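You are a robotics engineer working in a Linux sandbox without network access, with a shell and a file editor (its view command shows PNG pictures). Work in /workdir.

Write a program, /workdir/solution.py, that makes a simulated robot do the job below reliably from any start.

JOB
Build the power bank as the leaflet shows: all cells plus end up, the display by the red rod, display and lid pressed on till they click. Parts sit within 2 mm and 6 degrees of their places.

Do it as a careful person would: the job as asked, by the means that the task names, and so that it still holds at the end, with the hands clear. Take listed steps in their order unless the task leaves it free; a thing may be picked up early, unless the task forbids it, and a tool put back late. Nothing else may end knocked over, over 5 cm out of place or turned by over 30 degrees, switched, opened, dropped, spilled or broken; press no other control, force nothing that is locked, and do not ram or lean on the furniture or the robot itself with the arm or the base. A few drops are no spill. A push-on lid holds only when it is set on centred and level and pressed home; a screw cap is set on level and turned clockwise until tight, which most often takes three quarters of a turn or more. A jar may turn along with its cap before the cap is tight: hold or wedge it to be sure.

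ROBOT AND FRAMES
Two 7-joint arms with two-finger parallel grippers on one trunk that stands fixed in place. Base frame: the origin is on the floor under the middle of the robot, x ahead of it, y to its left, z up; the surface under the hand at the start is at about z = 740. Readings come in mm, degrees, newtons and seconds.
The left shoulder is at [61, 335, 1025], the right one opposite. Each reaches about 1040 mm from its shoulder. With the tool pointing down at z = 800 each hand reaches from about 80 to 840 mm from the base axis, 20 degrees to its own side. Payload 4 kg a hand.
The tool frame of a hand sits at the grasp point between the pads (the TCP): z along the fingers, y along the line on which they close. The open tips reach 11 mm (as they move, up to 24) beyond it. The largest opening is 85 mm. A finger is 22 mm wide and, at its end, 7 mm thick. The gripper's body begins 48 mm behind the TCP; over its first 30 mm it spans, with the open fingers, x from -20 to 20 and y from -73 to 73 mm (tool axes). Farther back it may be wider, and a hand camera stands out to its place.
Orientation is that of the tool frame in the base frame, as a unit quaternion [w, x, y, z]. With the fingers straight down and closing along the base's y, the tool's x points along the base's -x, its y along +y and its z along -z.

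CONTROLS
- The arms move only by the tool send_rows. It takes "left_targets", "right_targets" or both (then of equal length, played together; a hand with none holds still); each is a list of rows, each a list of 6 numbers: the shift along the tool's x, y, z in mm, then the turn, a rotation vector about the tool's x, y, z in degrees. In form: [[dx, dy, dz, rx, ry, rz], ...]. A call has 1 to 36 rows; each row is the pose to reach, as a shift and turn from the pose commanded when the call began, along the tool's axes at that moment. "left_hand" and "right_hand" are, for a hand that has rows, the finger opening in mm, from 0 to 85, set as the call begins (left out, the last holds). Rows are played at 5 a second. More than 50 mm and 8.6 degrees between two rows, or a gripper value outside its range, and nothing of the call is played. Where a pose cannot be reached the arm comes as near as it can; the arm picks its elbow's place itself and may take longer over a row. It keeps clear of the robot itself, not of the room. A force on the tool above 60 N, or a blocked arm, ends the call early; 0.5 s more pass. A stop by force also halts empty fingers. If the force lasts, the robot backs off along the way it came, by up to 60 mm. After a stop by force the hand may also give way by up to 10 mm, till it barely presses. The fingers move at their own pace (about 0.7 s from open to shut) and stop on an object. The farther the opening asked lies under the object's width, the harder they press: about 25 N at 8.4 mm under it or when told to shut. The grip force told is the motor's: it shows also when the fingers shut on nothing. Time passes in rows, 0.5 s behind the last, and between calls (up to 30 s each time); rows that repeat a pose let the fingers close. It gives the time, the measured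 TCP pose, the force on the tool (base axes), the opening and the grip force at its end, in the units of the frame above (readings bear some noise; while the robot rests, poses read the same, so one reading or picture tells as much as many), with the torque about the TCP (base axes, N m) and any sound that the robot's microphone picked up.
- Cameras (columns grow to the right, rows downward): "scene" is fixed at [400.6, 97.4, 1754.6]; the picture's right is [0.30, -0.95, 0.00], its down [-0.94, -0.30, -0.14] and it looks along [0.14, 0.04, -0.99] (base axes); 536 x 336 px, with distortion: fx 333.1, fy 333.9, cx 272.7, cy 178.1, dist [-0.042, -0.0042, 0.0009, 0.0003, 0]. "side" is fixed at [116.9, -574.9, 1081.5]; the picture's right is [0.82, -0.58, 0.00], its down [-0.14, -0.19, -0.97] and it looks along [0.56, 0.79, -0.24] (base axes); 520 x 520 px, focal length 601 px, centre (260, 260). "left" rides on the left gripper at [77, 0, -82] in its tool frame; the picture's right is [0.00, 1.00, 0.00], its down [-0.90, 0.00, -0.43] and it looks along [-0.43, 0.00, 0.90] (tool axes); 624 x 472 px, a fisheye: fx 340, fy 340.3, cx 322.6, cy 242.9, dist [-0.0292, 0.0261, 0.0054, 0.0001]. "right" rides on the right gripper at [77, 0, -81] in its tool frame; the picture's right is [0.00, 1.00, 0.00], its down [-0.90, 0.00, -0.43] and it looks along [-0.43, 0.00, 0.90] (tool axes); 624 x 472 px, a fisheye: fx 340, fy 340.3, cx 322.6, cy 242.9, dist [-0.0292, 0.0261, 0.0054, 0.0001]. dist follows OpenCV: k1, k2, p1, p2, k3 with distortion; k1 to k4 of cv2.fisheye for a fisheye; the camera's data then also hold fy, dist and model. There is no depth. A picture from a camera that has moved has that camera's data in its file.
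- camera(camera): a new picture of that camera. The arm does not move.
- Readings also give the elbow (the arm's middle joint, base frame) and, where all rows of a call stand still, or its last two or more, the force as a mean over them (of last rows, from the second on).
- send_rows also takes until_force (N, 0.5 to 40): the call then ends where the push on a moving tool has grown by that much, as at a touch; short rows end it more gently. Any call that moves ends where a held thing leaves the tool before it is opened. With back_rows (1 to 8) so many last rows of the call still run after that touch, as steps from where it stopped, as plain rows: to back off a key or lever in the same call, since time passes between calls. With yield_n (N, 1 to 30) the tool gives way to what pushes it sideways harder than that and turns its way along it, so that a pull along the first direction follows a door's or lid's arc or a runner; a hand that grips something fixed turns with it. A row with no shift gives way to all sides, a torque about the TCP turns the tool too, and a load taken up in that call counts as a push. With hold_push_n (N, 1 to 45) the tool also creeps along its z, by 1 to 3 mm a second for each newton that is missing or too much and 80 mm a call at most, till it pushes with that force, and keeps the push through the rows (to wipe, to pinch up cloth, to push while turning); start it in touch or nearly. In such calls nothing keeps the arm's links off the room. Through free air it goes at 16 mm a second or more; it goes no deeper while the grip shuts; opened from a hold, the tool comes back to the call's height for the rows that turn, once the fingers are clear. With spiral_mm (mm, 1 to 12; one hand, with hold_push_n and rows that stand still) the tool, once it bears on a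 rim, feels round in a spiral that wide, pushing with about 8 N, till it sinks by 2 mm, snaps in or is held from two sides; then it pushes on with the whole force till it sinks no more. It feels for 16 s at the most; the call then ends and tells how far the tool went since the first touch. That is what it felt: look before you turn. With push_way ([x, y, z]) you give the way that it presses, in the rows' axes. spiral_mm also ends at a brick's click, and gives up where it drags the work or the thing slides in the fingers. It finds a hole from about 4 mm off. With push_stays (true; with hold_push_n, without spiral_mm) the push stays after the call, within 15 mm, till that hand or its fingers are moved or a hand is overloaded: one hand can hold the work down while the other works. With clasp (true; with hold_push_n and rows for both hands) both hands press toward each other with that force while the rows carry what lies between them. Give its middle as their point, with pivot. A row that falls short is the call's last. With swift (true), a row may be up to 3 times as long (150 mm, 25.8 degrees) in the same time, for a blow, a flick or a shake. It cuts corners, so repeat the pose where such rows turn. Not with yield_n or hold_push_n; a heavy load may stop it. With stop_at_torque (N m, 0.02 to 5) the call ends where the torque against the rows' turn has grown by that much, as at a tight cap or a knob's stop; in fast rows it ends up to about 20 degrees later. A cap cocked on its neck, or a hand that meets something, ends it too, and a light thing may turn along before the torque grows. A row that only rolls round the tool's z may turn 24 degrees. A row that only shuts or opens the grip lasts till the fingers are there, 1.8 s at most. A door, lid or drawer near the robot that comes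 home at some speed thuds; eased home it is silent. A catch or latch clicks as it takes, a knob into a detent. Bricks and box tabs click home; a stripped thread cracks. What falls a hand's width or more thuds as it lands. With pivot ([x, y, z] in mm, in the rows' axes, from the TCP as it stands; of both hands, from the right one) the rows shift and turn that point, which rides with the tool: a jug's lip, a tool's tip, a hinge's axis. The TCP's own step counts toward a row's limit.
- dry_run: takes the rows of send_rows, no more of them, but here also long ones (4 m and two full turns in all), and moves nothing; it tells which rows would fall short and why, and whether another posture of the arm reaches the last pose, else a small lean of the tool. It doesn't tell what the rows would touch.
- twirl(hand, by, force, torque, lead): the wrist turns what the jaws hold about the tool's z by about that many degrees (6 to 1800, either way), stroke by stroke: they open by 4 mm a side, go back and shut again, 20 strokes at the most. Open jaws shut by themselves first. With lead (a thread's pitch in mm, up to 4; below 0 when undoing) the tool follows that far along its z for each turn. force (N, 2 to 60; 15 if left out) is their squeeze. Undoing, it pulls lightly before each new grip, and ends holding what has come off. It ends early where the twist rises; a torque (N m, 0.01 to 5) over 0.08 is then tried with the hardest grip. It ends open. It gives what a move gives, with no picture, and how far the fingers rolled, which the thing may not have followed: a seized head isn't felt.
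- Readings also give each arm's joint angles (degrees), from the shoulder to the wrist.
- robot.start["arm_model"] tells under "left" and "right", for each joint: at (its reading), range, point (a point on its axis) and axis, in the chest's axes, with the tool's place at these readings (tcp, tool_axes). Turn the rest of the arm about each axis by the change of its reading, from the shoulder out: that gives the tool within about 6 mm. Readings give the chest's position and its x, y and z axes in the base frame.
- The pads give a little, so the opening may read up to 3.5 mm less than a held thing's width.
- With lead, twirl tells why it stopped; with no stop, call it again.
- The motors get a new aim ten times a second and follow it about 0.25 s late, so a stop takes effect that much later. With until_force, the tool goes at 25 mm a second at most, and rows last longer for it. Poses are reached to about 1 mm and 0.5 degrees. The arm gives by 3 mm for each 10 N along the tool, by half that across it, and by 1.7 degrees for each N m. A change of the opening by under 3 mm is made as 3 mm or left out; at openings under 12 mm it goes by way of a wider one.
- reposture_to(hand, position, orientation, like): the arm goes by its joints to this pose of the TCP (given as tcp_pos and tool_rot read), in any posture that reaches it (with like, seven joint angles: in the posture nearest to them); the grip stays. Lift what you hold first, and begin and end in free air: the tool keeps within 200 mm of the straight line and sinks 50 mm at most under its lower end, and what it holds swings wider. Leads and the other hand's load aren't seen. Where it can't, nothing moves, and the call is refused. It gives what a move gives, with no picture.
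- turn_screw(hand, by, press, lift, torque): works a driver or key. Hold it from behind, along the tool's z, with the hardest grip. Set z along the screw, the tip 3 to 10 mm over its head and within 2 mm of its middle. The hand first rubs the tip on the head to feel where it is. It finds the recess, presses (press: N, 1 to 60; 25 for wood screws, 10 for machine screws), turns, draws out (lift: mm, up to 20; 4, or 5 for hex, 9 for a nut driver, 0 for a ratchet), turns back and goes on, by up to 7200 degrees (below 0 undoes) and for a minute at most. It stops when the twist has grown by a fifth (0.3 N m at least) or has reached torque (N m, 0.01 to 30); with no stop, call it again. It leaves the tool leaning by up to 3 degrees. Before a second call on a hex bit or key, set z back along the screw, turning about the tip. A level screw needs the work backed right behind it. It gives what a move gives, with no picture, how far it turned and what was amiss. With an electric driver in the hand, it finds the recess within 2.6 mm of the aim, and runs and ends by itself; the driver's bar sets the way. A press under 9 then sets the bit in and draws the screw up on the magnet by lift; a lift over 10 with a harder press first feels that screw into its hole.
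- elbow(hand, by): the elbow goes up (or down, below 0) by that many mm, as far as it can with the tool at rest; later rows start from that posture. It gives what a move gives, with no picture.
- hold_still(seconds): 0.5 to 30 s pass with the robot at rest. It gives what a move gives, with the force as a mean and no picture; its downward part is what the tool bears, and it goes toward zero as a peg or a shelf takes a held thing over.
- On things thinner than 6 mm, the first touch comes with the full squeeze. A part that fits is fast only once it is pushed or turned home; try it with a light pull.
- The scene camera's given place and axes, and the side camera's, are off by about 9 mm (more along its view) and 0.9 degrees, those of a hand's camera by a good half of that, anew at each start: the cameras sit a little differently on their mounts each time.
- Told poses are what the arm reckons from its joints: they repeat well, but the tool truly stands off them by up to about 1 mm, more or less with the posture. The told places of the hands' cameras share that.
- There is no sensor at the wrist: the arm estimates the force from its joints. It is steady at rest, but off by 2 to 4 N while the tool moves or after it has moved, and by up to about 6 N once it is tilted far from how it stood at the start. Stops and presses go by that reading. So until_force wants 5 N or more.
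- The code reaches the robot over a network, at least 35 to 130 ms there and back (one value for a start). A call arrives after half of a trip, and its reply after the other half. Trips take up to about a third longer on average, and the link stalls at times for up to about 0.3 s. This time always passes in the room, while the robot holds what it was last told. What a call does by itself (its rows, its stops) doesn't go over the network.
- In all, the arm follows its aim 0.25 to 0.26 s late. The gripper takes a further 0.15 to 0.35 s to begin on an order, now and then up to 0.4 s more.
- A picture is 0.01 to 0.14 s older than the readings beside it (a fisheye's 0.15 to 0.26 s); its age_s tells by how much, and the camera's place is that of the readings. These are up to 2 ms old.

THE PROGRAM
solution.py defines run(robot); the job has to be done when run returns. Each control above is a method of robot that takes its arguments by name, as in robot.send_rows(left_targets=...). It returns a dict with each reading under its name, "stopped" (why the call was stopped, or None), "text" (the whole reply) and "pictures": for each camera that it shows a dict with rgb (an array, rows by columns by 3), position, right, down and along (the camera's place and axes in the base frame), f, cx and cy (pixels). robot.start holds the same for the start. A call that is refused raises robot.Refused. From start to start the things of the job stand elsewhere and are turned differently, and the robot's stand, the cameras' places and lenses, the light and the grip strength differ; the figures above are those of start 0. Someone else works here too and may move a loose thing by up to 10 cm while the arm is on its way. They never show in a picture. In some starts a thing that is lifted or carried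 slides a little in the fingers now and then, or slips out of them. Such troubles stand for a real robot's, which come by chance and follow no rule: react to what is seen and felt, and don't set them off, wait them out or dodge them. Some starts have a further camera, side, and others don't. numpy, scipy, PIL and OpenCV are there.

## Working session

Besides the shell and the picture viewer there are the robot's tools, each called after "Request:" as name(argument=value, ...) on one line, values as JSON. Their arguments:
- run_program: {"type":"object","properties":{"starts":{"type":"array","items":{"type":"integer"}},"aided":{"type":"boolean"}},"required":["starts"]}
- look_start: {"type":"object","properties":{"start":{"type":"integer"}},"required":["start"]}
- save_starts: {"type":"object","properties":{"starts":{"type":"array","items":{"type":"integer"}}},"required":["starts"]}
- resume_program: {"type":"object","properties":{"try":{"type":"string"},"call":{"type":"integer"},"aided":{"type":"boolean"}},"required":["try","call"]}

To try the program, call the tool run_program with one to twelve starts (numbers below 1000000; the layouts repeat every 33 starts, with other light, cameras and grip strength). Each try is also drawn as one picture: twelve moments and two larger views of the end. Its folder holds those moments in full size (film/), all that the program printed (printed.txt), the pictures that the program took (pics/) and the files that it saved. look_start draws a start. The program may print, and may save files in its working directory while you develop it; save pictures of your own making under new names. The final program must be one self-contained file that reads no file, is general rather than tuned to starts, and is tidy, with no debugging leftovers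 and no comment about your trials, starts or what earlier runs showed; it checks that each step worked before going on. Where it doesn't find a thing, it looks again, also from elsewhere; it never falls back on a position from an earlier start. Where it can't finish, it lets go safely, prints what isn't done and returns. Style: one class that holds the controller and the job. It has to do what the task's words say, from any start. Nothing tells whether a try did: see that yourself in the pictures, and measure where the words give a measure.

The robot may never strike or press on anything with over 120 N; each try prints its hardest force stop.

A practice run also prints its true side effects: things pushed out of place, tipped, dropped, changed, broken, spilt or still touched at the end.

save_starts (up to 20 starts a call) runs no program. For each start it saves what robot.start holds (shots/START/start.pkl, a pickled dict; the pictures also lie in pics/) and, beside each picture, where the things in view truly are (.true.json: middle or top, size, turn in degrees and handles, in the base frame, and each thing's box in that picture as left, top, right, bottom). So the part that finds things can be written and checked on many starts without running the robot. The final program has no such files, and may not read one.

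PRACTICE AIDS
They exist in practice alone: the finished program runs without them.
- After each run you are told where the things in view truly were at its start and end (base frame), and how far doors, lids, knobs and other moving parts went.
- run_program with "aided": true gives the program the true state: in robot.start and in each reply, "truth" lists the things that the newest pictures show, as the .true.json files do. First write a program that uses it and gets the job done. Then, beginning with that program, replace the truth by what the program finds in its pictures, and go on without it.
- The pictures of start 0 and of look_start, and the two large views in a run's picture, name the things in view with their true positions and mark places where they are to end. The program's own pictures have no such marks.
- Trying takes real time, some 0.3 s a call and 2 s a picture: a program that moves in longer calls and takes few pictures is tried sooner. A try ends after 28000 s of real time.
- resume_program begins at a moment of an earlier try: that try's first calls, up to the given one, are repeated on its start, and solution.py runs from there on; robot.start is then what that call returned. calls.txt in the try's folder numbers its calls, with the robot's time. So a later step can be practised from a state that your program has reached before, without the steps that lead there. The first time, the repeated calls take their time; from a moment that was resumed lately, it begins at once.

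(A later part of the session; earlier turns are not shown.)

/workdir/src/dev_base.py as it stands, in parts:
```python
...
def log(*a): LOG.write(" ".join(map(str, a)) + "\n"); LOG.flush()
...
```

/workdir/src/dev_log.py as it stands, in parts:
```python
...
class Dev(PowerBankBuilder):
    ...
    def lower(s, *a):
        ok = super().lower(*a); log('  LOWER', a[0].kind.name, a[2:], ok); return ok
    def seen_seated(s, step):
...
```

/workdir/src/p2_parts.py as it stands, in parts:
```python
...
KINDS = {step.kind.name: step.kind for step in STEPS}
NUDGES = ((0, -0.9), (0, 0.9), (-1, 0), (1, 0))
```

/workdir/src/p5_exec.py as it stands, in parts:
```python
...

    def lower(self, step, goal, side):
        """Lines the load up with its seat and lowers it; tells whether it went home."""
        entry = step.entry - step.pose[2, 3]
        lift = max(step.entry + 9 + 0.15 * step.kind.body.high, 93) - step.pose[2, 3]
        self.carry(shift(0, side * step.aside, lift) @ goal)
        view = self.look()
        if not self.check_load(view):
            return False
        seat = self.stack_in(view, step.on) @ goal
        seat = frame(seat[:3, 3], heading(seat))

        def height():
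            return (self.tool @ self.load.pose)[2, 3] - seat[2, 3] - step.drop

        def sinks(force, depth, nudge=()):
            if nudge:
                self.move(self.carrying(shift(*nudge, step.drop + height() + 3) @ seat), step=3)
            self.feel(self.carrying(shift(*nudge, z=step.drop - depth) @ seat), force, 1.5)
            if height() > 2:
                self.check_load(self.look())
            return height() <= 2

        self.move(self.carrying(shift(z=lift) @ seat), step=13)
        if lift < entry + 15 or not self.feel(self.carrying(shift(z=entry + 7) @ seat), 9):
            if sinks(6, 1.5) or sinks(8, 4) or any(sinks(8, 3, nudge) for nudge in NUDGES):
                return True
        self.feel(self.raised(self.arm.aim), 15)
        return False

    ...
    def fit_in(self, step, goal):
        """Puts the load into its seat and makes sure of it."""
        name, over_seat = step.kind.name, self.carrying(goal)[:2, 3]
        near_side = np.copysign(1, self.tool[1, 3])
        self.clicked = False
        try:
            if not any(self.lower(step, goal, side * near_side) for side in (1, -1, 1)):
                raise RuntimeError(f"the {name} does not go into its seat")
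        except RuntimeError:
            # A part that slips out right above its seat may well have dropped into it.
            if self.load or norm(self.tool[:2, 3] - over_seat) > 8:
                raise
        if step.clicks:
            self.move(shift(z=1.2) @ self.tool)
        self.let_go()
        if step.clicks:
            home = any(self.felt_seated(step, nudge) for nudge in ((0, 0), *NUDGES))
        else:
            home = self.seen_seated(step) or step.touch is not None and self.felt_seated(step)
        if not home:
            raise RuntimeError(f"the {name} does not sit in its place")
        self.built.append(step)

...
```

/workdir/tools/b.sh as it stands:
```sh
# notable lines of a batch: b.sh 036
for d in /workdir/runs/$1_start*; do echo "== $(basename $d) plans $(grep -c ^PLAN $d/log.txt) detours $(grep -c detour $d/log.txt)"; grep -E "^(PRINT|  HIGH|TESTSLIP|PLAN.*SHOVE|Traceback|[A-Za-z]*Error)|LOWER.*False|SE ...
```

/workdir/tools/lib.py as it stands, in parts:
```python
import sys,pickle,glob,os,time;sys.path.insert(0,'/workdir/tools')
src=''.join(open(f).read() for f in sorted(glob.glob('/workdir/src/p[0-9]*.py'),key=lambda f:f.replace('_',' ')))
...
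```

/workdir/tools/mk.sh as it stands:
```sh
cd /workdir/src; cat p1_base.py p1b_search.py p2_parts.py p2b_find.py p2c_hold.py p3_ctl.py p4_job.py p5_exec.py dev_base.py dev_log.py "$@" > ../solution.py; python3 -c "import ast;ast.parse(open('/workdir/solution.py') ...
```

```bash
cd /workdir; cat > /tmp/e4.py <<'EOF'
import sys; sys.path.insert(0,'/workdir/tools'); from ed import *
rep('''    def lower(self, step, goal, side):
        """Lines the load up with its seat and lowers it; tells whether it went home."""
''','''    def lower(self, step, goal, side, nudges):
        """Lines the load up with its seat, seen from one side, and lowers it; tells whether it went home."""
''')
rep('''        def sinks(force, depth, nudge=()):
            if nudge:
''','''        def sinks(force, depth, *nudge):
            if nudge:
''')
rep('any(sinks(8, 3, nudge) for nudge in NUDGES)','any(sinks(8, 3, *nudge) for nudge in nudges)')
rep('''            if not any(self.lower(step, goal, side * near_side) for side in (1, -1, 1)):
''','''            if not any(self.lower(step, goal, side * near_side, wide * NUDGES)
                       for side, wide in ((1, 1), (-1, 2), (1, 1.4))):
''')
rep('NUDGES = ((0, -0.9), (0, 0.9), (-1, 0), (1, 0))','NUDGES = np.array([(0, -0.9), (0, 0.9), (-1, 0), (1, 0)])')
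rep("log('  LOWER', a[0].kind.name, a[2:], ok)","log('  LOWER', a[0].kind.name, a[2:3], ok)")
EOF
python3 /tmp/e4.py; bash tools/mk.sh; cp -r src src_046
```

```text
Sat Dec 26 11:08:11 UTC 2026
```

Request:
run_program(starts=[462,463,464,465,466,467,468,469,470,471,472,473])

```text
start 462: the program ran to its end; ended at 1170 s after 628 calls; force stops 0; side effects: none; picture: runs/046_start462/film.png
truly, at the start (base frame, mm): green spring board middle [680.0, -85.0, 755.0], turned -90.0 degrees; tall grey cell holder middle [742.0, 414.0, 755.0], turned 160.0 degrees; purple cell middle [468.0, -30.0, 778.0], turned 18.0 degrees; purple cell middle [510.0, -85.0, 778.0], turned -90.0 degrees; purple cell middle [508.0, -174.0, 778.0], turned -111.0 degrees; purple cell middle [565.0, -30.0, 778.0], turned -90.0 degrees; purple cell middle [565.0, -85.0, 778.0], turned -90.0 degrees; purple cell middle [565.0, -140.0, 778.0], turned -90.0 degrees; white cell holder middle [580.0, 345.0, 752.0], turned -90.0 degrees; blue control board middle [673.0, 40.0, 753.0], turned 159.0 degrees; orange button middle [645.0, 91.0, 751.0], turned 166.0 degrees; aluminium sleeve middle [730.0, 292.0, 790.0], turned -133.0 degrees; charge display middle [760.0, -113.0, 750.0], turned 109.0 degrees; black port lid middle [482.0, 420.0, 750.0], turned -23.0 degrees; black end cap middle [570.0, 130.0, 795.0], turned -90.0 degrees; green job board middle [625.0, 130.0, 759.0], turned -90.0 degrees
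truly, at the end (base frame, mm): green spring board middle [571.0, 130.0, 763.0], turned -90.0 degrees; tall grey cell holder middle [571.0, 130.0, 771.0], turned -90.0 degrees; purple cell middle [570.0, 182.0, 798.0], turned 168.0 degrees; purple cell middle [570.0, 78.0, 798.0], turned 60.0 degrees; purple cell middle [571.0, 99.0, 798.0], turned 39.0 degrees; purple cell middle [570.0, 162.0, 798.0], turned 60.0 degrees; purple cell middle [570.0, 120.0, 798.0], turned -11.0 degrees; purple cell middle [571.0, 140.0, 798.0], turned 58.0 degrees; white cell holder middle [571.0, 130.0, 827.0], turned -90.0 degrees; blue control board middle [570.0, 130.0, 839.0], turned -90.0 degrees; orange button middle [570.0, 118.0, 844.0], turned -120.0 degrees; aluminium sleeve middle [570.0, 130.0, 801.0], turned 90.0 degrees; charge display middle [570.0, 88.0, 842.0], turned -90.0 degrees; black port lid middle [570.0, 130.0, 843.0], turned -90.0 degrees; white usb lead middle [487.0, 603.0, 742.0]; white wide usb plug middle [466.0, 698.0, 744.0], turned 0.0 degrees

start 463: the program ran to its end; ended at 949 s after 506 calls; force stops 0; side effects: none; picture: runs/046_start463/film.png
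truly, at the start (base frame, mm): green spring board middle [680.0, -85.0, 755.0], turned -90.0 degrees; tall grey cell holder middle [654.0, 309.0, 755.0], turned -79.0 degrees; purple cell middle [478.0, -34.0, 778.0], turned 93.0 degrees; purple cell middle [485.0, -79.0, 778.0], turned 47.0 degrees; purple cell middle [532.0, -243.0, 749.0], turned 1.0 degrees; purple cell middle [565.0, -30.0, 778.0], turned -90.0 degrees; purple cell middle [565.0, -85.0, 778.0], turned -90.0 degrees; purple cell middle [565.0, -140.0, 778.0], turned -90.0 degrees; white cell holder middle [580.0, 345.0, 752.0], turned -90.0 degrees; blue control board middle [671.0, 162.0, 753.0], turned 5.0 degrees; orange button middle [703.0, 90.0, 751.0], turned 136.0 degrees; aluminium sleeve middle [710.0, 345.0, 790.0], turned -90.0 degrees; charge display middle [770.0, -139.0, 750.0], turned 42.0 degrees; black port lid middle [476.0, 350.0, 750.0], turned 140.0 degrees; black end cap middle [570.0, 130.0, 795.0], turned -90.0 degrees; green job board middle [625.0, 130.0, 759.0], turned -90.0 degrees
truly, at the end (base frame, mm): green spring board middle [570.0, 130.0, 763.0], turned -90.0 degrees; tall grey cell holder middle [571.0, 130.0, 771.0], turned 90.0 degrees; purple cell middle [571.0, 98.0, 798.0], turned -117.0 degrees; purple cell middle [571.0, 120.0, 798.0], turned -163.0 degrees; purple cell middle [571.0, 78.0, 798.0], turned 79.0 degrees; purple cell middle [571.0, 182.0, 798.0], turned 60.0 degrees; purple cell middle [571.0, 140.0, 798.0], turned 60.0 degrees; purple cell middle [571.0, 161.0, 798.0], turned 60.0 degrees; white cell holder middle [571.0, 130.0, 827.0], turned -90.0 degrees; blue control board middle [571.0, 130.0, 839.0], turned -90.0 degrees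; orange button middle [571.0, 118.0, 844.0], turned -76.0 degrees; aluminium sleeve middle [571.0, 130.0, 801.0], turned -90.0 degrees; charge display middle [571.0, 88.0, 842.0], turned -90.0 degrees; black port lid middle [570.0, 130.0, 843.0], turned -90.0 degrees; white usb lead middle [487.0, 603.0, 742.0]; white wide usb plug middle [466.0, 697.0, 744.0], turned 0.0 degrees

start 464: the program ran to its end; ended at 925 s after 505 calls; force stops 0; side effects: none; picture: runs/046_start464/film.png
truly, at the start (base frame, mm): green spring board middle [680.0, -85.0, 755.0], turned -90.0 degrees; tall grey cell holder middle [634.0, 328.0, 755.0], turned 94.0 degrees; purple cell middle [419.0, -6.0, 749.0], turned 88.0 degrees; purple cell middle [510.0, -85.0, 778.0], turned -90.0 degrees; purple cell middle [510.0, -140.0, 778.0], turned -90.0 degrees; purple cell middle [565.0, -30.0, 778.0], turned -90.0 degrees; purple cell middle [565.0, -85.0, 778.0], turned -90.0 degrees; purple cell middle [565.0, -140.0, 778.0], turned -90.0 degrees; white cell holder middle [580.0, 345.0, 752.0], turned -90.0 degrees; blue control board middle [682.0, 152.0, 753.0], turned -134.0 degrees; orange button middle [609.0, -230.0, 745.0], turned -127.0 degrees; aluminium sleeve middle [769.0, 360.0, 790.0], turned -84.0 degrees; charge display middle [733.0, -115.0, 750.0], turned -90.0 degrees; black port lid middle [517.0, 440.0, 750.0], turned -76.0 degrees; black end cap middle [570.0, 130.0, 795.0], turned -90.0 degrees; green job board middle [625.0, 130.0, 759.0], turned -90.0 degrees
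truly, at the end (base frame, mm): green spring board middle [570.0, 130.0, 763.0], turned -90.0 degrees; tall grey cell holder middle [571.0, 130.0, 771.0], turned 90.0 degrees; purple cell middle [570.0, 78.0, 798.0], turned 146.0 degrees; purple cell middle [571.0, 99.0, 798.0], turned 59.0 degrees; purple cell middle [571.0, 162.0, 798.0], turned 60.0 degrees; purple cell middle [571.0, 140.0, 798.0], turned 60.0 degrees; purple cell middle [571.0, 120.0, 798.0], turned -15.0 degrees; purple cell middle [570.0, 182.0, 798.0], turned 60.0 degrees; white cell holder middle [571.0, 130.0, 827.0], turned -90.0 degrees; blue control board middle [570.0, 130.0, 839.0], turned -90.0 degrees; orange button middle [570.0, 119.0, 844.0], turned -127.0 degrees; aluminium sleeve middle [571.0, 130.0, 801.0], turned 90.0 degrees; charge display middle [570.0, 88.0, 842.0], turned -90.0 degrees; black port lid middle [570.0, 130.0, 843.0], turned -90.0 degrees; white usb lead middle [487.0, 603.0, 742.0]; white wide usb plug middle [466.0, 697.0, 744.0], turned 0.0 degrees

start 465: the program ran to its end; ended at 1325 s after 664 calls; force stops 0; side effects: none; picture: runs/046_start465/film.png
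truly, at the start (base frame, mm): green spring board middle [680.0, -85.0, 755.0], turned -90.0 degrees; tall grey cell holder middle [640.0, 345.0, 755.0], turned -90.0 degrees; purple cell middle [440.0, -71.0, 772.0], turned 81.0 degrees; purple cell middle [510.0, -85.0, 778.0], turned -90.0 degrees; purple cell middle [510.0, -140.0, 778.0], turned -90.0 degrees; purple cell middle [568.0, -1.0, 778.0], turned 71.0 degrees; purple cell middle [565.0, -85.0, 778.0], turned -90.0 degrees; purple cell middle [565.0, -140.0, 778.0], turned -90.0 degrees; white cell holder middle [586.0, 433.0, 752.0], turned 92.0 degrees; blue control board middle [623.0, -85.0, 760.0], turned -90.0 degrees; orange button middle [750.0, -192.0, 751.0], turned 34.0 degrees; aluminium sleeve middle [698.0, 280.0, 790.0], turned 106.0 degrees; charge display middle [733.0, -115.0, 750.0], turned -90.0 degrees; black port lid middle [493.0, 450.0, 750.0], turned 130.0 degrees; black end cap middle [570.0, 130.0, 795.0], turned -90.0 degrees; green job board middle [625.0, 130.0, 759.0], turned -90.0 degrees
truly, at the end (base frame, mm): green spring board middle [571.0, 131.0, 763.0], turned -90.0 degrees; tall grey cell holder middle [571.0, 130.0, 771.0], turned -90.0 degrees; purple cell middle [571.0, 161.0, 798.0], turned -129.0 degrees; purple cell middle [571.0, 78.0, 798.0], turned 125.0 degrees; purple cell middle [571.0, 182.0, 798.0], turned -15.0 degrees; purple cell middle [571.0, 119.0, 798.0], turned -139.0 degrees; purple cell middle [571.0, 141.0, 798.0], turned 60.0 degrees; purple cell middle [571.0, 99.0, 798.0], turned 60.0 degrees; white cell holder middle [571.0, 130.0, 827.0], turned 90.0 degrees; blue control board middle [571.0, 130.0, 839.0], turned -90.0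 degrees; orange button middle [573.0, 111.0, 843.0], turned -53.0 degrees; aluminium sleeve middle [698.0, 280.0, 790.0], turned 106.0 degrees; charge display middle [571.0, 88.0, 842.0], turned -90.0 degrees; black port lid middle [493.0, 450.0, 750.0], turned 130.0 degrees; white usb lead middle [487.0, 603.0, 742.0]; white wide usb plug middle [466.0, 698.0, 744.0], turned 0.0 degrees

start 466: the program ran to its end; ended at 891 s after 487 calls; force stops 0; side effects: none; picture: runs/046_start466/film.png
truly, at the start (base frame, mm): green spring board middle [680.0, 15.0, 755.0], turned -90.0 degrees; tall grey cell holder middle [640.0, 445.0, 755.0], turned -90.0 degrees; purple cell middle [430.0, 61.0, 749.0], turned 92.0 degrees; purple cell middle [533.0, 32.0, 778.0], turned -6.0 degrees; purple cell middle [541.0, -93.0, 778.0], turned -104.0 degrees; purple cell middle [565.0, 70.0, 778.0], turned -90.0 degrees; purple cell middle [565.0, 15.0, 778.0], turned -90.0 degrees; purple cell middle [565.0, -40.0, 778.0], turned -90.0 degrees; white cell holder middle [580.0, 445.0, 752.0], turned -90.0 degrees; blue control board middle [701.0, 195.0, 753.0], turned 87.0 degrees; orange button middle [640.0, 210.0, 751.0], turned -103.0 degrees; aluminium sleeve middle [729.0, 430.0, 790.0], turned 116.0 degrees; charge display middle [733.0, -15.0, 750.0], turned -90.0 degrees; black port lid middle [475.0, 510.0, 750.0], turned -21.0 degrees; black end cap middle [570.0, 230.0, 795.0], turned -90.0 degrees; green job board middle [625.0, 230.0, 759.0], turned -90.0 degrees
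truly, at the end (base frame, mm): green spring board middle [570.0, 230.0, 763.0], turned -90.0 degrees; tall grey cell holder middle [570.0, 230.0, 771.0], turned -90.0 degrees; purple cell middle [571.0, 178.0, 798.0], turned -34.0 degrees; purple cell middle [571.0, 241.0, 798.0], turned 145.0 degrees; purple cell middle [571.0, 219.0, 798.0], turned -104.0 degrees; purple cell middle [571.0, 282.0, 798.0], turned -90.0 degrees; purple cell middle [571.0, 261.0, 798.0], turned 60.0 degrees; purple cell middle [571.0, 199.0, 798.0], turned 60.0 degrees; white cell holder middle [571.0, 230.0, 827.0], turned -90.0 degrees; blue control board middle [570.0, 230.0, 839.0], turned -90.0 degrees; orange button middle [570.0, 218.0, 844.0], turned -29.0 degrees; aluminium sleeve middle [570.0, 230.0, 801.0], turned 90.0 degrees; charge display middle [570.0, 188.0, 842.0], turned -90.0 degrees; black port lid middle [570.0, 230.0, 843.0], turned -90.0 degrees; black end cap middle [570.0, 230.0, 795.0], turned -90.0 degrees; white usb lead middle [487.0, 703.0, 742.0]

start 467: the program ran to its end; ended at 999 s after 551 calls; force stops 0; side effects: none; picture: runs/046_start467/film.png
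truly, at the start (base frame, mm): green spring board middle [730.0, -35.0, 755.0], turned -90.0 degrees; tall grey cell holder middle [690.0, 395.0, 755.0], turned -90.0 degrees; purple cell middle [505.0, 10.0, 772.0], turned -25.0 degrees; purple cell middle [560.0, -35.0, 778.0], turned -90.0 degrees; purple cell middle [581.0, -156.0, 778.0], turned 157.0 degrees; purple cell middle [615.0, 20.0, 778.0], turned -90.0 degrees; purple cell middle [615.0, -35.0, 778.0], turned -90.0 degrees; purple cell middle [615.0, -90.0, 778.0], turned -90.0 degrees; white cell holder middle [623.0, 449.0, 752.0], turned 89.0 degrees; blue control board middle [703.0, -179.0, 751.0], turned -42.0 degrees; orange button middle [739.0, 156.0, 751.0], turned 5.0 degrees; aluminium sleeve middle [736.0, 381.0, 790.0], turned -96.0 degrees; charge display middle [783.0, -65.0, 750.0], turned -90.0 degrees; black port lid middle [526.0, 420.0, 750.0], turned 105.0 degrees; black end cap middle [620.0, 180.0, 795.0], turned -90.0 degrees; green job board middle [675.0, 180.0, 759.0], turned -90.0 degrees
truly, at the end (base frame, mm): green spring board middle [620.0, 180.0, 763.0], turned -90.0 degrees; tall grey cell holder middle [620.0, 180.0, 771.0], turned -90.0 degrees; purple cell middle [621.0, 169.0, 798.0], turned 124.0 degrees; purple cell middle [621.0, 148.0, 798.0], turned 60.0 degrees; purple cell middle [621.0, 127.0, 798.0], turned -113.0 degrees; purple cell middle [620.0, 190.0, 798.0], turned 60.0 degrees; purple cell middle [620.0, 211.0, 798.0], turned 60.0 degrees; purple cell middle [620.0, 232.0, 798.0], turned 60.0 degrees; white cell holder middle [621.0, 180.0, 827.0], turned 90.0 degrees; blue control board middle [620.0, 181.0, 839.0], turned -90.0 degrees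; orange button middle [620.0, 169.0, 844.0], turned -130.0 degrees; aluminium sleeve middle [620.0, 180.0, 801.0], turned -90.0 degrees; charge display middle [620.0, 139.0, 842.0], turned -90.0 degrees; black port lid middle [620.0, 180.0, 843.0], turned -90.0 degrees; white usb lead middle [537.0, 653.0, 742.0]; black end cap middle [620.0, 180.0, 795.0], turned -90.0 degrees

start 468: the program ran to its end; ended at 796 s after 431 calls; force stops 0; side effects: none; picture: runs/046_start468/film.png
truly, at the start (base frame, mm): green spring board middle [680.0, -85.0, 755.0], turned -90.0 degrees; tall grey cell holder middle [719.0, 274.0, 755.0], turned 45.0 degrees; purple cell middle [519.0, -9.0, 778.0], turned 46.0 degrees; purple cell middle [519.0, -118.0, 778.0], turned -67.0 degrees; purple cell middle [424.0, -201.0, 772.0], turned 88.0 degrees; purple cell middle [565.0, -30.0, 778.0], turned -90.0 degrees; purple cell middle [565.0, -85.0, 778.0], turned -90.0 degrees; purple cell middle [565.0, -140.0, 778.0], turned -90.0 degrees; white cell holder middle [580.0, 345.0, 752.0], turned -90.0 degrees; blue control board middle [613.0, 38.0, 753.0], turned 93.0 degrees; orange button middle [751.0, 99.0, 751.0], turned 64.0 degrees; aluminium sleeve middle [761.0, 391.0, 790.0], turned 17.0 degrees; charge display middle [733.0, -115.0, 750.0], turned -90.0 degrees; black port lid middle [474.0, 354.0, 750.0], turned 24.0 degrees; black end cap middle [570.0, 130.0, 795.0], turned -90.0 degrees; green job board middle [625.0, 130.0, 759.0], turned -90.0 degrees
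truly, at the end (base frame, mm): green spring board middle [571.0, 130.0, 763.0], turned -90.0 degrees; tall grey cell holder middle [571.0, 130.0, 771.0], turned -90.0 degrees; purple cell middle [570.0, 141.0, 798.0], turned -164.0 degrees; purple cell middle [570.0, 99.0, 798.0], turned 83.0 degrees; purple cell middle [571.0, 161.0, 798.0], turned -122.0 degrees; purple cell middle [571.0, 79.0, 798.0], turned 60.0 degrees; purple cell middle [571.0, 183.0, 798.0], turned 60.0 degrees; purple cell middle [570.0, 120.0, 798.0], turned 60.0 degrees; white cell holder middle [571.0, 131.0, 827.0], turned -90.0 degrees; blue control board middle [570.0, 130.0, 839.0], turned -90.0 degrees; orange button middle [570.0, 118.0, 844.0], turned 153.0 degrees; aluminium sleeve middle [571.0, 130.0, 801.0], turned 90.0 degrees; charge display middle [571.0, 88.0, 842.0], turned -90.0 degrees; black port lid middle [570.0, 130.0, 843.0], turned -90.0 degrees; white usb lead middle [487.0, 603.0, 742.0]; white wide usb plug middle [466.0, 698.0, 744.0], turned 0.0 degrees

start 469: the program ran to its end; ended at 884 s after 479 calls; force stops 0; side effects: none; picture: runs/046_start469/film.png
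truly, at the start (base frame, mm): green spring board middle [730.0, -85.0, 755.0], turned -90.0 degrees; tall grey cell holder middle [690.0, 345.0, 755.0], turned -90.0 degrees; purple cell middle [576.0, 3.0, 778.0], turned 99.0 degrees; purple cell middle [560.0, -85.0, 778.0], turned -90.0 degrees; purple cell middle [560.0, -140.0, 778.0], turned -90.0 degrees; purple cell middle [615.0, -30.0, 778.0], turned -90.0 degrees; purple cell middle [615.0, -85.0, 778.0], turned -90.0 degrees; purple cell middle [615.0, -140.0, 778.0], turned -90.0 degrees; white cell holder middle [630.0, 345.0, 752.0], turned -90.0 degrees; blue control board middle [736.0, 76.0, 753.0], turned 52.0 degrees; orange button middle [676.0, -230.0, 745.0], turned -138.0 degrees; aluminium sleeve middle [679.0, 235.0, 790.0], turned -1.0 degrees; charge display middle [813.0, -144.0, 750.0], turned 5.0 degrees; black port lid middle [521.0, 404.0, 750.0], turned 21.0 degrees; black end cap middle [620.0, 130.0, 795.0], turned -90.0 degrees; green job board middle [675.0, 130.0, 759.0], turned -90.0 degrees
truly, at the end (base frame, mm): green spring board middle [621.0, 129.0, 763.0], turned -90.0 degrees; purple cell middle [620.0, 140.0, 798.0], turned -111.0 degrees; purple cell middle [620.0, 182.0, 798.0], turned 135.0 degrees; purple cell middle [620.0, 161.0, 798.0], turned -15.0 degrees; purple cell middle [620.0, 99.0, 798.0], turned 60.0 degrees; purple cell middle [620.0, 120.0, 798.0], turned 60.0 degrees; purple cell middle [620.0, 78.0, 798.0], turned 15.0 degrees; white cell holder middle [620.0, 130.0, 827.0], turned -90.0 degrees; blue control board middle [621.0, 130.0, 839.0], turned -90.0 degrees; orange button middle [620.0, 118.0, 844.0], turned 42.0 degrees; aluminium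 sleeve middle [620.0, 130.0, 801.0], turned 90.0 degrees; charge display middle [621.0, 88.0, 842.0], turned -90.0 degrees; black port lid middle [620.0, 130.0, 843.0], turned -90.0 degrees; white usb lead middle [537.0, 603.0, 742.0]; white wide usb plug middle [516.0, 697.0, 744.0], turned 0.0 degrees; blue usb lead middle [613.0, 628.0, 742.0]

start 470: the program ran to its end; ended at 1023 s after 544 calls; force stops 0; side effects: none; picture: runs/046_start470/film.png
truly, at the start (base frame, mm): green spring board middle [680.0, -85.0, 755.0], turned -90.0 degrees; tall grey cell holder middle [600.0, 421.0, 755.0], turned 118.0 degrees; purple cell middle [527.0, 15.0, 778.0], turned 160.0 degrees; purple cell middle [510.0, -85.0, 778.0], turned -90.0 degrees; purple cell middle [546.0, -208.0, 778.0], turned -8.0 degrees; purple cell middle [565.0, -30.0, 778.0], turned -90.0 degrees; purple cell middle [565.0, -85.0, 778.0], turned -90.0 degrees; purple cell middle [565.0, -140.0, 778.0], turned -90.0 degrees; white cell holder middle [729.0, 411.0, 752.0], turned -52.0 degrees; blue control board middle [789.0, -191.0, 752.0], turned 156.0 degrees; orange button middle [630.0, 82.0, 751.0], turned -175.0 degrees; aluminium sleeve middle [408.0, 410.0, 754.0], turned 92.0 degrees; charge display middle [733.0, -115.0, 750.0], turned -90.0 degrees; black port lid middle [517.0, 345.0, 750.0], turned -90.0 degrees; black end cap middle [570.0, 130.0, 795.0], turned -90.0 degrees; green job board middle [625.0, 130.0, 759.0], turned -90.0 degrees
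truly, at the end (base frame, mm): green spring board middle [570.0, 131.0, 763.0], turned -90.0 degrees; tall grey cell holder middle [570.0, 130.0, 771.0], turned 90.0 degrees; purple cell middle [570.0, 120.0, 798.0], turned -125.0 degrees; purple cell middle [570.0, 99.0, 798.0], turned 60.0 degrees; purple cell middle [571.0, 78.0, 798.0], turned 142.0 degrees; purple cell middle [571.0, 182.0, 798.0], turned 58.0 degrees; purple cell middle [570.0, 161.0, 798.0], turned -15.0 degrees; purple cell middle [570.0, 141.0, 798.0], turned 132.0 degrees; white cell holder middle [570.0, 130.0, 827.0], turned -90.0 degrees; blue control board middle [570.0, 130.0, 839.0], turned -90.0 degrees; orange button middle [570.0, 118.0, 844.0], turned -84.0 degrees; aluminium sleeve middle [570.0, 131.0, 801.0], turned -90.0 degrees; charge display middle [570.0, 88.0, 842.0], turned -90.0 degrees; black port lid middle [570.0, 130.0, 843.0], turned -90.0 degrees; white usb lead middle [487.0, 603.0, 742.0]; white wide usb plug middle [466.0, 698.0, 744.0], turned 0.0 degrees

start 471: the program ran to its end; ended at 993 s after 542 calls; force stops 0; side effects: none; picture: runs/046_start471/film.png
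truly, at the start (base frame, mm): green spring board middle [730.0, -35.0, 755.0], turned -90.0 degrees; tall grey cell holder middle [693.0, 281.0, 755.0], turned -102.0 degrees; purple cell middle [576.0, 73.0, 778.0], turned 142.0 degrees; purple cell middle [560.0, -35.0, 778.0], turned -90.0 degrees; purple cell middle [567.0, -116.0, 778.0], turned -97.0 degrees; purple cell middle [615.0, 20.0, 778.0], turned -90.0 degrees; purple cell middle [615.0, -35.0, 778.0], turned -90.0 degrees; purple cell middle [615.0, -90.0, 778.0], turned -90.0 degrees; white cell holder middle [630.0, 395.0, 752.0], turned -90.0 degrees; blue control board middle [659.0, -171.0, 751.0], turned -16.0 degrees; orange button middle [680.0, 120.0, 751.0], turned 23.0 degrees; aluminium sleeve middle [732.0, 439.0, 790.0], turned 28.0 degrees; charge display middle [783.0, -65.0, 750.0], turned -90.0 degrees; black port lid middle [527.0, 444.0, 750.0], turned -74.0 degrees; black end cap middle [620.0, 180.0, 795.0], turned -90.0 degrees; green job board middle [675.0, 180.0, 759.0], turned -90.0 degrees
truly, at the end (base frame, mm): green spring board middle [621.0, 180.0, 763.0], turned -90.0 degrees; tall grey cell holder middle [620.0, 180.0, 771.0], turned 90.0 degrees; purple cell middle [619.0, 191.0, 798.0], turned -70.0 degrees; purple cell middle [619.0, 232.0, 798.0], turned -15.0 degrees; purple cell middle [620.0, 149.0, 798.0], turned 55.0 degrees; purple cell middle [620.0, 212.0, 798.0], turned 60.0 degrees; purple cell middle [620.0, 129.0, 798.0], turned 60.0 degrees; purple cell middle [620.0, 170.0, 798.0], turned 82.0 degrees; white cell holder middle [620.0, 180.0, 827.0], turned -90.0 degrees; blue control board middle [620.0, 180.0, 839.0], turned -90.0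 degrees; orange button middle [620.0, 168.0, 844.0], turned 113.0 degrees; aluminium sleeve middle [620.0, 180.0, 801.0], turned 90.0 degrees; charge display middle [620.0, 138.0, 842.0], turned -90.0 degrees; black port lid middle [620.0, 180.0, 843.0], turned -90.0 degrees; white usb lead middle [537.0, 653.0, 742.0]; black end cap middle [620.0, 180.0, 795.0], turned -90.0 degrees

start 472: the program ran to its end; ended at 903 s after 487 calls; force stops 0; side effects: none; picture: runs/046_start472/film.png
truly, at the start (base frame, mm): green spring board middle [680.0, -85.0, 755.0], turned -90.0 degrees; tall grey cell holder middle [755.0, 283.0, 755.0], turned 106.0 degrees; purple cell middle [447.0, -94.0, 772.0], turned 162.0 degrees; purple cell middle [517.0, -65.0, 778.0], turned 7.0 degrees; purple cell middle [510.0, -140.0, 778.0], turned -90.0 degrees; purple cell middle [565.0, -30.0, 778.0], turned -90.0 degrees; purple cell middle [565.0, -85.0, 778.0], turned -90.0 degrees; purple cell middle [565.0, -140.0, 778.0], turned -90.0 degrees; white cell holder middle [580.0, 345.0, 752.0], turned -90.0 degrees; blue control board middle [633.0, 99.0, 753.0], turned 73.0 degrees; orange button middle [612.0, -228.0, 745.0], turned -134.0 degrees; aluminium sleeve middle [618.0, 235.0, 790.0], turned -1.0 degrees; charge display middle [755.0, -131.0, 750.0], turned 43.0 degrees; black port lid middle [460.0, 401.0, 750.0], turned 137.0 degrees; black end cap middle [570.0, 130.0, 795.0], turned -90.0 degrees; green job board middle [625.0, 130.0, 759.0], turned -90.0 degrees
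truly, at the end (base frame, mm): green spring board middle [570.0, 130.0, 763.0], turned -90.0 degrees; tall grey cell holder middle [571.0, 130.0, 771.0], turned -90.0 degrees; purple cell middle [571.0, 140.0, 798.0], turned -48.0 degrees; purple cell middle [571.0, 119.0, 798.0], turned 157.0 degrees; purple cell middle [571.0, 77.0, 798.0], turned 60.0 degrees; purple cell middle [571.0, 161.0, 798.0], turned 60.0 degrees; purple cell middle [570.0, 181.0, 798.0], turned 60.0 degrees; purple cell middle [570.0, 99.0, 798.0], turned 60.0 degrees; white cell holder middle [571.0, 129.0, 827.0], turned -90.0 degrees; blue control board middle [570.0, 129.0, 839.0], turned -90.0 degrees; orange button middle [570.0, 117.0, 844.0], turned -134.0 degrees; aluminium sleeve middle [570.0, 130.0, 801.0], turned 90.0 degrees; charge display middle [570.0, 87.0, 842.0], turned -91.0 degrees; black port lid middle [570.0, 130.0, 843.0], turned -90.0 degrees; white usb lead middle [487.0, 603.0, 742.0]; white wide usb plug middle [466.0, 697.0, 744.0], turned 0.0 degrees

start 473: the program ran to its end; ended at 832 s after 440 calls; force stops 0; side effects: none; picture: runs/046_start473/film.png
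truly, at the start (base frame, mm): green spring board middle [680.0, -85.0, 755.0], turned -90.0 degrees; tall grey cell holder middle [673.0, 225.0, 755.0], turned 179.0 degrees; purple cell middle [541.0, 29.0, 778.0], turned -165.0 degrees; purple cell middle [515.0, -62.0, 778.0], turned 118.0 degrees; purple cell middle [510.0, -140.0, 778.0], turned -90.0 degrees; purple cell middle [565.0, -30.0, 778.0], turned -90.0 degrees; purple cell middle [565.0, -85.0, 778.0], turned -90.0 degrees; purple cell middle [565.0, -140.0, 778.0], turned -90.0 degrees; white cell holder middle [582.0, 388.0, 752.0], turned -95.0 degrees; blue control board middle [629.0, -149.0, 758.0], turned -85.0 degrees; orange button middle [776.0, -197.0, 751.0], turned 139.0 degrees; aluminium sleeve middle [673.0, 403.0, 790.0], turned 113.0 degrees; charge display middle [733.0, -115.0, 750.0], turned -90.0 degrees; black port lid middle [476.0, 357.0, 750.0], turned 117.0 degrees; black end cap middle [570.0, 130.0, 795.0], turned -90.0 degrees; green job board middle [625.0, 130.0, 759.0], turned -90.0 degrees
truly, at the end (base frame, mm): green spring board middle [570.0, 130.0, 763.0], turned -90.0 degrees; tall grey cell holder middle [571.0, 130.0, 771.0], turned -90.0 degrees; purple cell middle [571.0, 161.0, 798.0], turned -90.0 degrees; purple cell middle [571.0, 78.0, 798.0], turned -92.0 degrees; purple cell middle [570.0, 99.0, 798.0], turned 60.0 degrees; purple cell middle [571.0, 141.0, 798.0], turned 60.0 degrees; purple cell middle [570.0, 182.0, 798.0], turned 60.0 degrees; purple cell middle [571.0, 120.0, 798.0], turned 60.0 degrees; white cell holder middle [571.0, 130.0, 827.0], turned -90.0 degrees; blue control board middle [571.0, 130.0, 839.0], turned -90.0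 degrees; orange button middle [571.0, 118.0, 844.0], turned 152.0 degrees; aluminium sleeve middle [571.0, 130.0, 801.0], turned 90.0 degrees; charge display middle [571.0, 88.0, 842.0], turned -90.0 degrees; black port lid middle [570.0, 130.0, 843.0], turned -90.0 degrees; white usb lead middle [487.0, 603.0, 742.0]; blue usb lead middle [563.0, 628.0, 742.0]
```

```bash
cd /workdir; bash tools/b.sh 046 200 400 | tail -120; wc -l src/p*.py
```

```text
== 046_start462 plans 18 detours 3
      3 PRINT Setback: the display slipped out of the fingers
== 046_start463 plans 19 detours 3
      1   REVIEW control board False [-31.99 100.66 -11.25  95.34  -0.02  -0.22] sc 0.77 st 0.03
== 046_start464 plans 17 detours 3
      1   FELT display False
== 046_start465 plans 19 detours 4
      1   SEATED cell False
      1 PRINT Setback: the cell slipped out of the fingers
      1   REVIEW cell False [144.51 -12.71  54.75  -0.     0.11 179.95] sc 0.41 st 0.03
      1 PRINT Setback: the button slipped out of the fingers
      1   SEATED button False
      1 PRINT Setback: the button does not sit in its place
      1 PRINT Setback: the fingers missed the button
      1 PRINT Setback: there is no way to take the button
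      1 PRINT Not fitted: button
      1 PRINT Not fitted: sleeve
      1 PRINT Not fitted: lid
== 046_start466 plans 17 detours 2
      1   REVIEW control board False [ 35.05 131.07 -11.15 176.49   0.08  -0.11] sc 0.81 st 0.02
== 046_start467 plans 19 detours 3
      1   mv l call 381 t 703 [ 41.16  43.56 122.42  -0.1 ] e [-0.31  0.45 -0.02]   F [1.3, -1.9, 1.8] o 0.0 thud load None
      1 PRINT Setback: the display slipped out of the fingers
== 046_start468 plans 14 detours 0
== 046_start469 plans 16 detours 1
== 046_start470 plans 17 detours 1
      1 PRINT Setback: the cell slipped out of the fingers
      1 PRINT Setback: the white holder slipped out of the fingers
      1   SEATED sleeve False
== 046_start471 plans 18 detours 1
      2 PRINT Setback: the cell slipped out of the fingers
== 046_start472 plans 17 detours 2
      1 SHORT clock: 587.1
      1 PRINT Setback: the left arm fell short
== 046_start473 plans 15 detours 0
      1   REVIEW white holder False [-258.07   12.14  -10.58  174.97    0.03   -0.25] sc 0.89 st 0.02
  276 src/p1_base.py
   70 src/p1b_search.py
  191 src/p2_parts.py
  182 src/p2b_find.py
   79 src/p2c_hold.py
  314 src/p3_ctl.py
  134 src/p4_job.py
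  329 src/p5_exec.py
 1575 total
```

```bash
cd /workdir; grep -n "PLAN" runs/046_start465/log.txt | head -40; wc -l runs/046_start465/log.txt; cat runs/046_start465/printed.txt | tail -20
```

```text
38:PLAN 0 spring board call 62 ('spring board', 'right', (0, 0, 0, 0), 0, 'cost 0.0', 'direct') 0s
70:PLAN 1 grey holder call 87 ('grey holder', 'left', (0, -36, 0, 0), 0, 'cost 4.5', 'direct') 0s
108:PLAN 2 cell call 113 ('cell', 'left', (0, 0, 0, 0), 0, 'cost 0.0', 'direct') 0s
152:PLAN 3 cell call 140 ('cell', 'left', (0, 0, 0, 0), 0, 'cost 0.0', 'direct') 0s
198:PLAN 4 cell call 170 ('cell', 'left', (0, 0, 0, 0), 0, 'cost 0.0', 'direct') 0s
242:PLAN 5 cell call 196 ('cell', 'left', (0, 0, 0, 0), 0, 'cost 0.0', 'direct') 0s
285:PLAN 6 cell call 222 ('cell', 'left', (0, 0, 0, 0), 0, 'cost 0.0', 'direct') 0s
329:PLAN 7 cell call 248 ('cell', 'left', (0, 0, 0, 0), 0, 'cost 0.0', 'direct') 0s
382:PLAN 7 cell call 290 ('cell', 'right', (1, 3, -135, 0), 0, 'cost 71.1', ('detour', array([122.5, 100. ,  -1.4,  -0. , -90. ,   0. ]))) 20s
445:PLAN 7 cell call 324 ('cell', 'right', (2, 0, 0, 0), 0, 'cost 25.7', ('detour', array([-57.5, -72. ,  -1.4,  -0. , -90. ,   0. ]))) 18s
478:PLAN 7 cell call 348 ('cell', 'left', (0, 0, -45, 0), 0, 'cost 17.2', ('detour', array([ 90. , 100. , -10.5, 180. ,   0. ,   0. ]))) 2s
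509:PLAN 7 cell call 373 ('cell', 'left', (0, 0, 0, 0), 0, 'cost 0.0', 'direct') 0s
551:PLAN 8 white holder call 399 ('white holder', 'left', (0, 0, 0, 0), 0, 'cost 0.0', 'direct') 0s
587:PLAN 9 control board call 424 ('control board', 'left', (0, 0, 0, 0), 0, 'cost 0.0', 'direct') 0s
622:PLAN 10 display call 449 ('display', 'right', (0, 0, 0, 0), 0, 'cost 0.5', 'direct') 0s
657:PLAN 11 button call 477 ('button', 'right', (0, 0, 0, 0), 0, 'cost 0.0', 'direct') 0s
693:PLAN 11 button call 520 ('button', 'left', (0, 0, 0, 0), 0, 'cost 0.0', 'direct') 0s
767:PLAN 11 button call 597 ('button', 'left', (1, -2.5, 45, 0), 0, 'cost 30.3', ('detour', array([ 90. , 100. ,  -6.2,   0. ,   0. ,   0. ]))) 1s
815:PLAN 11 button call 660 None 2s
821 runs/046_start465/log.txt
```

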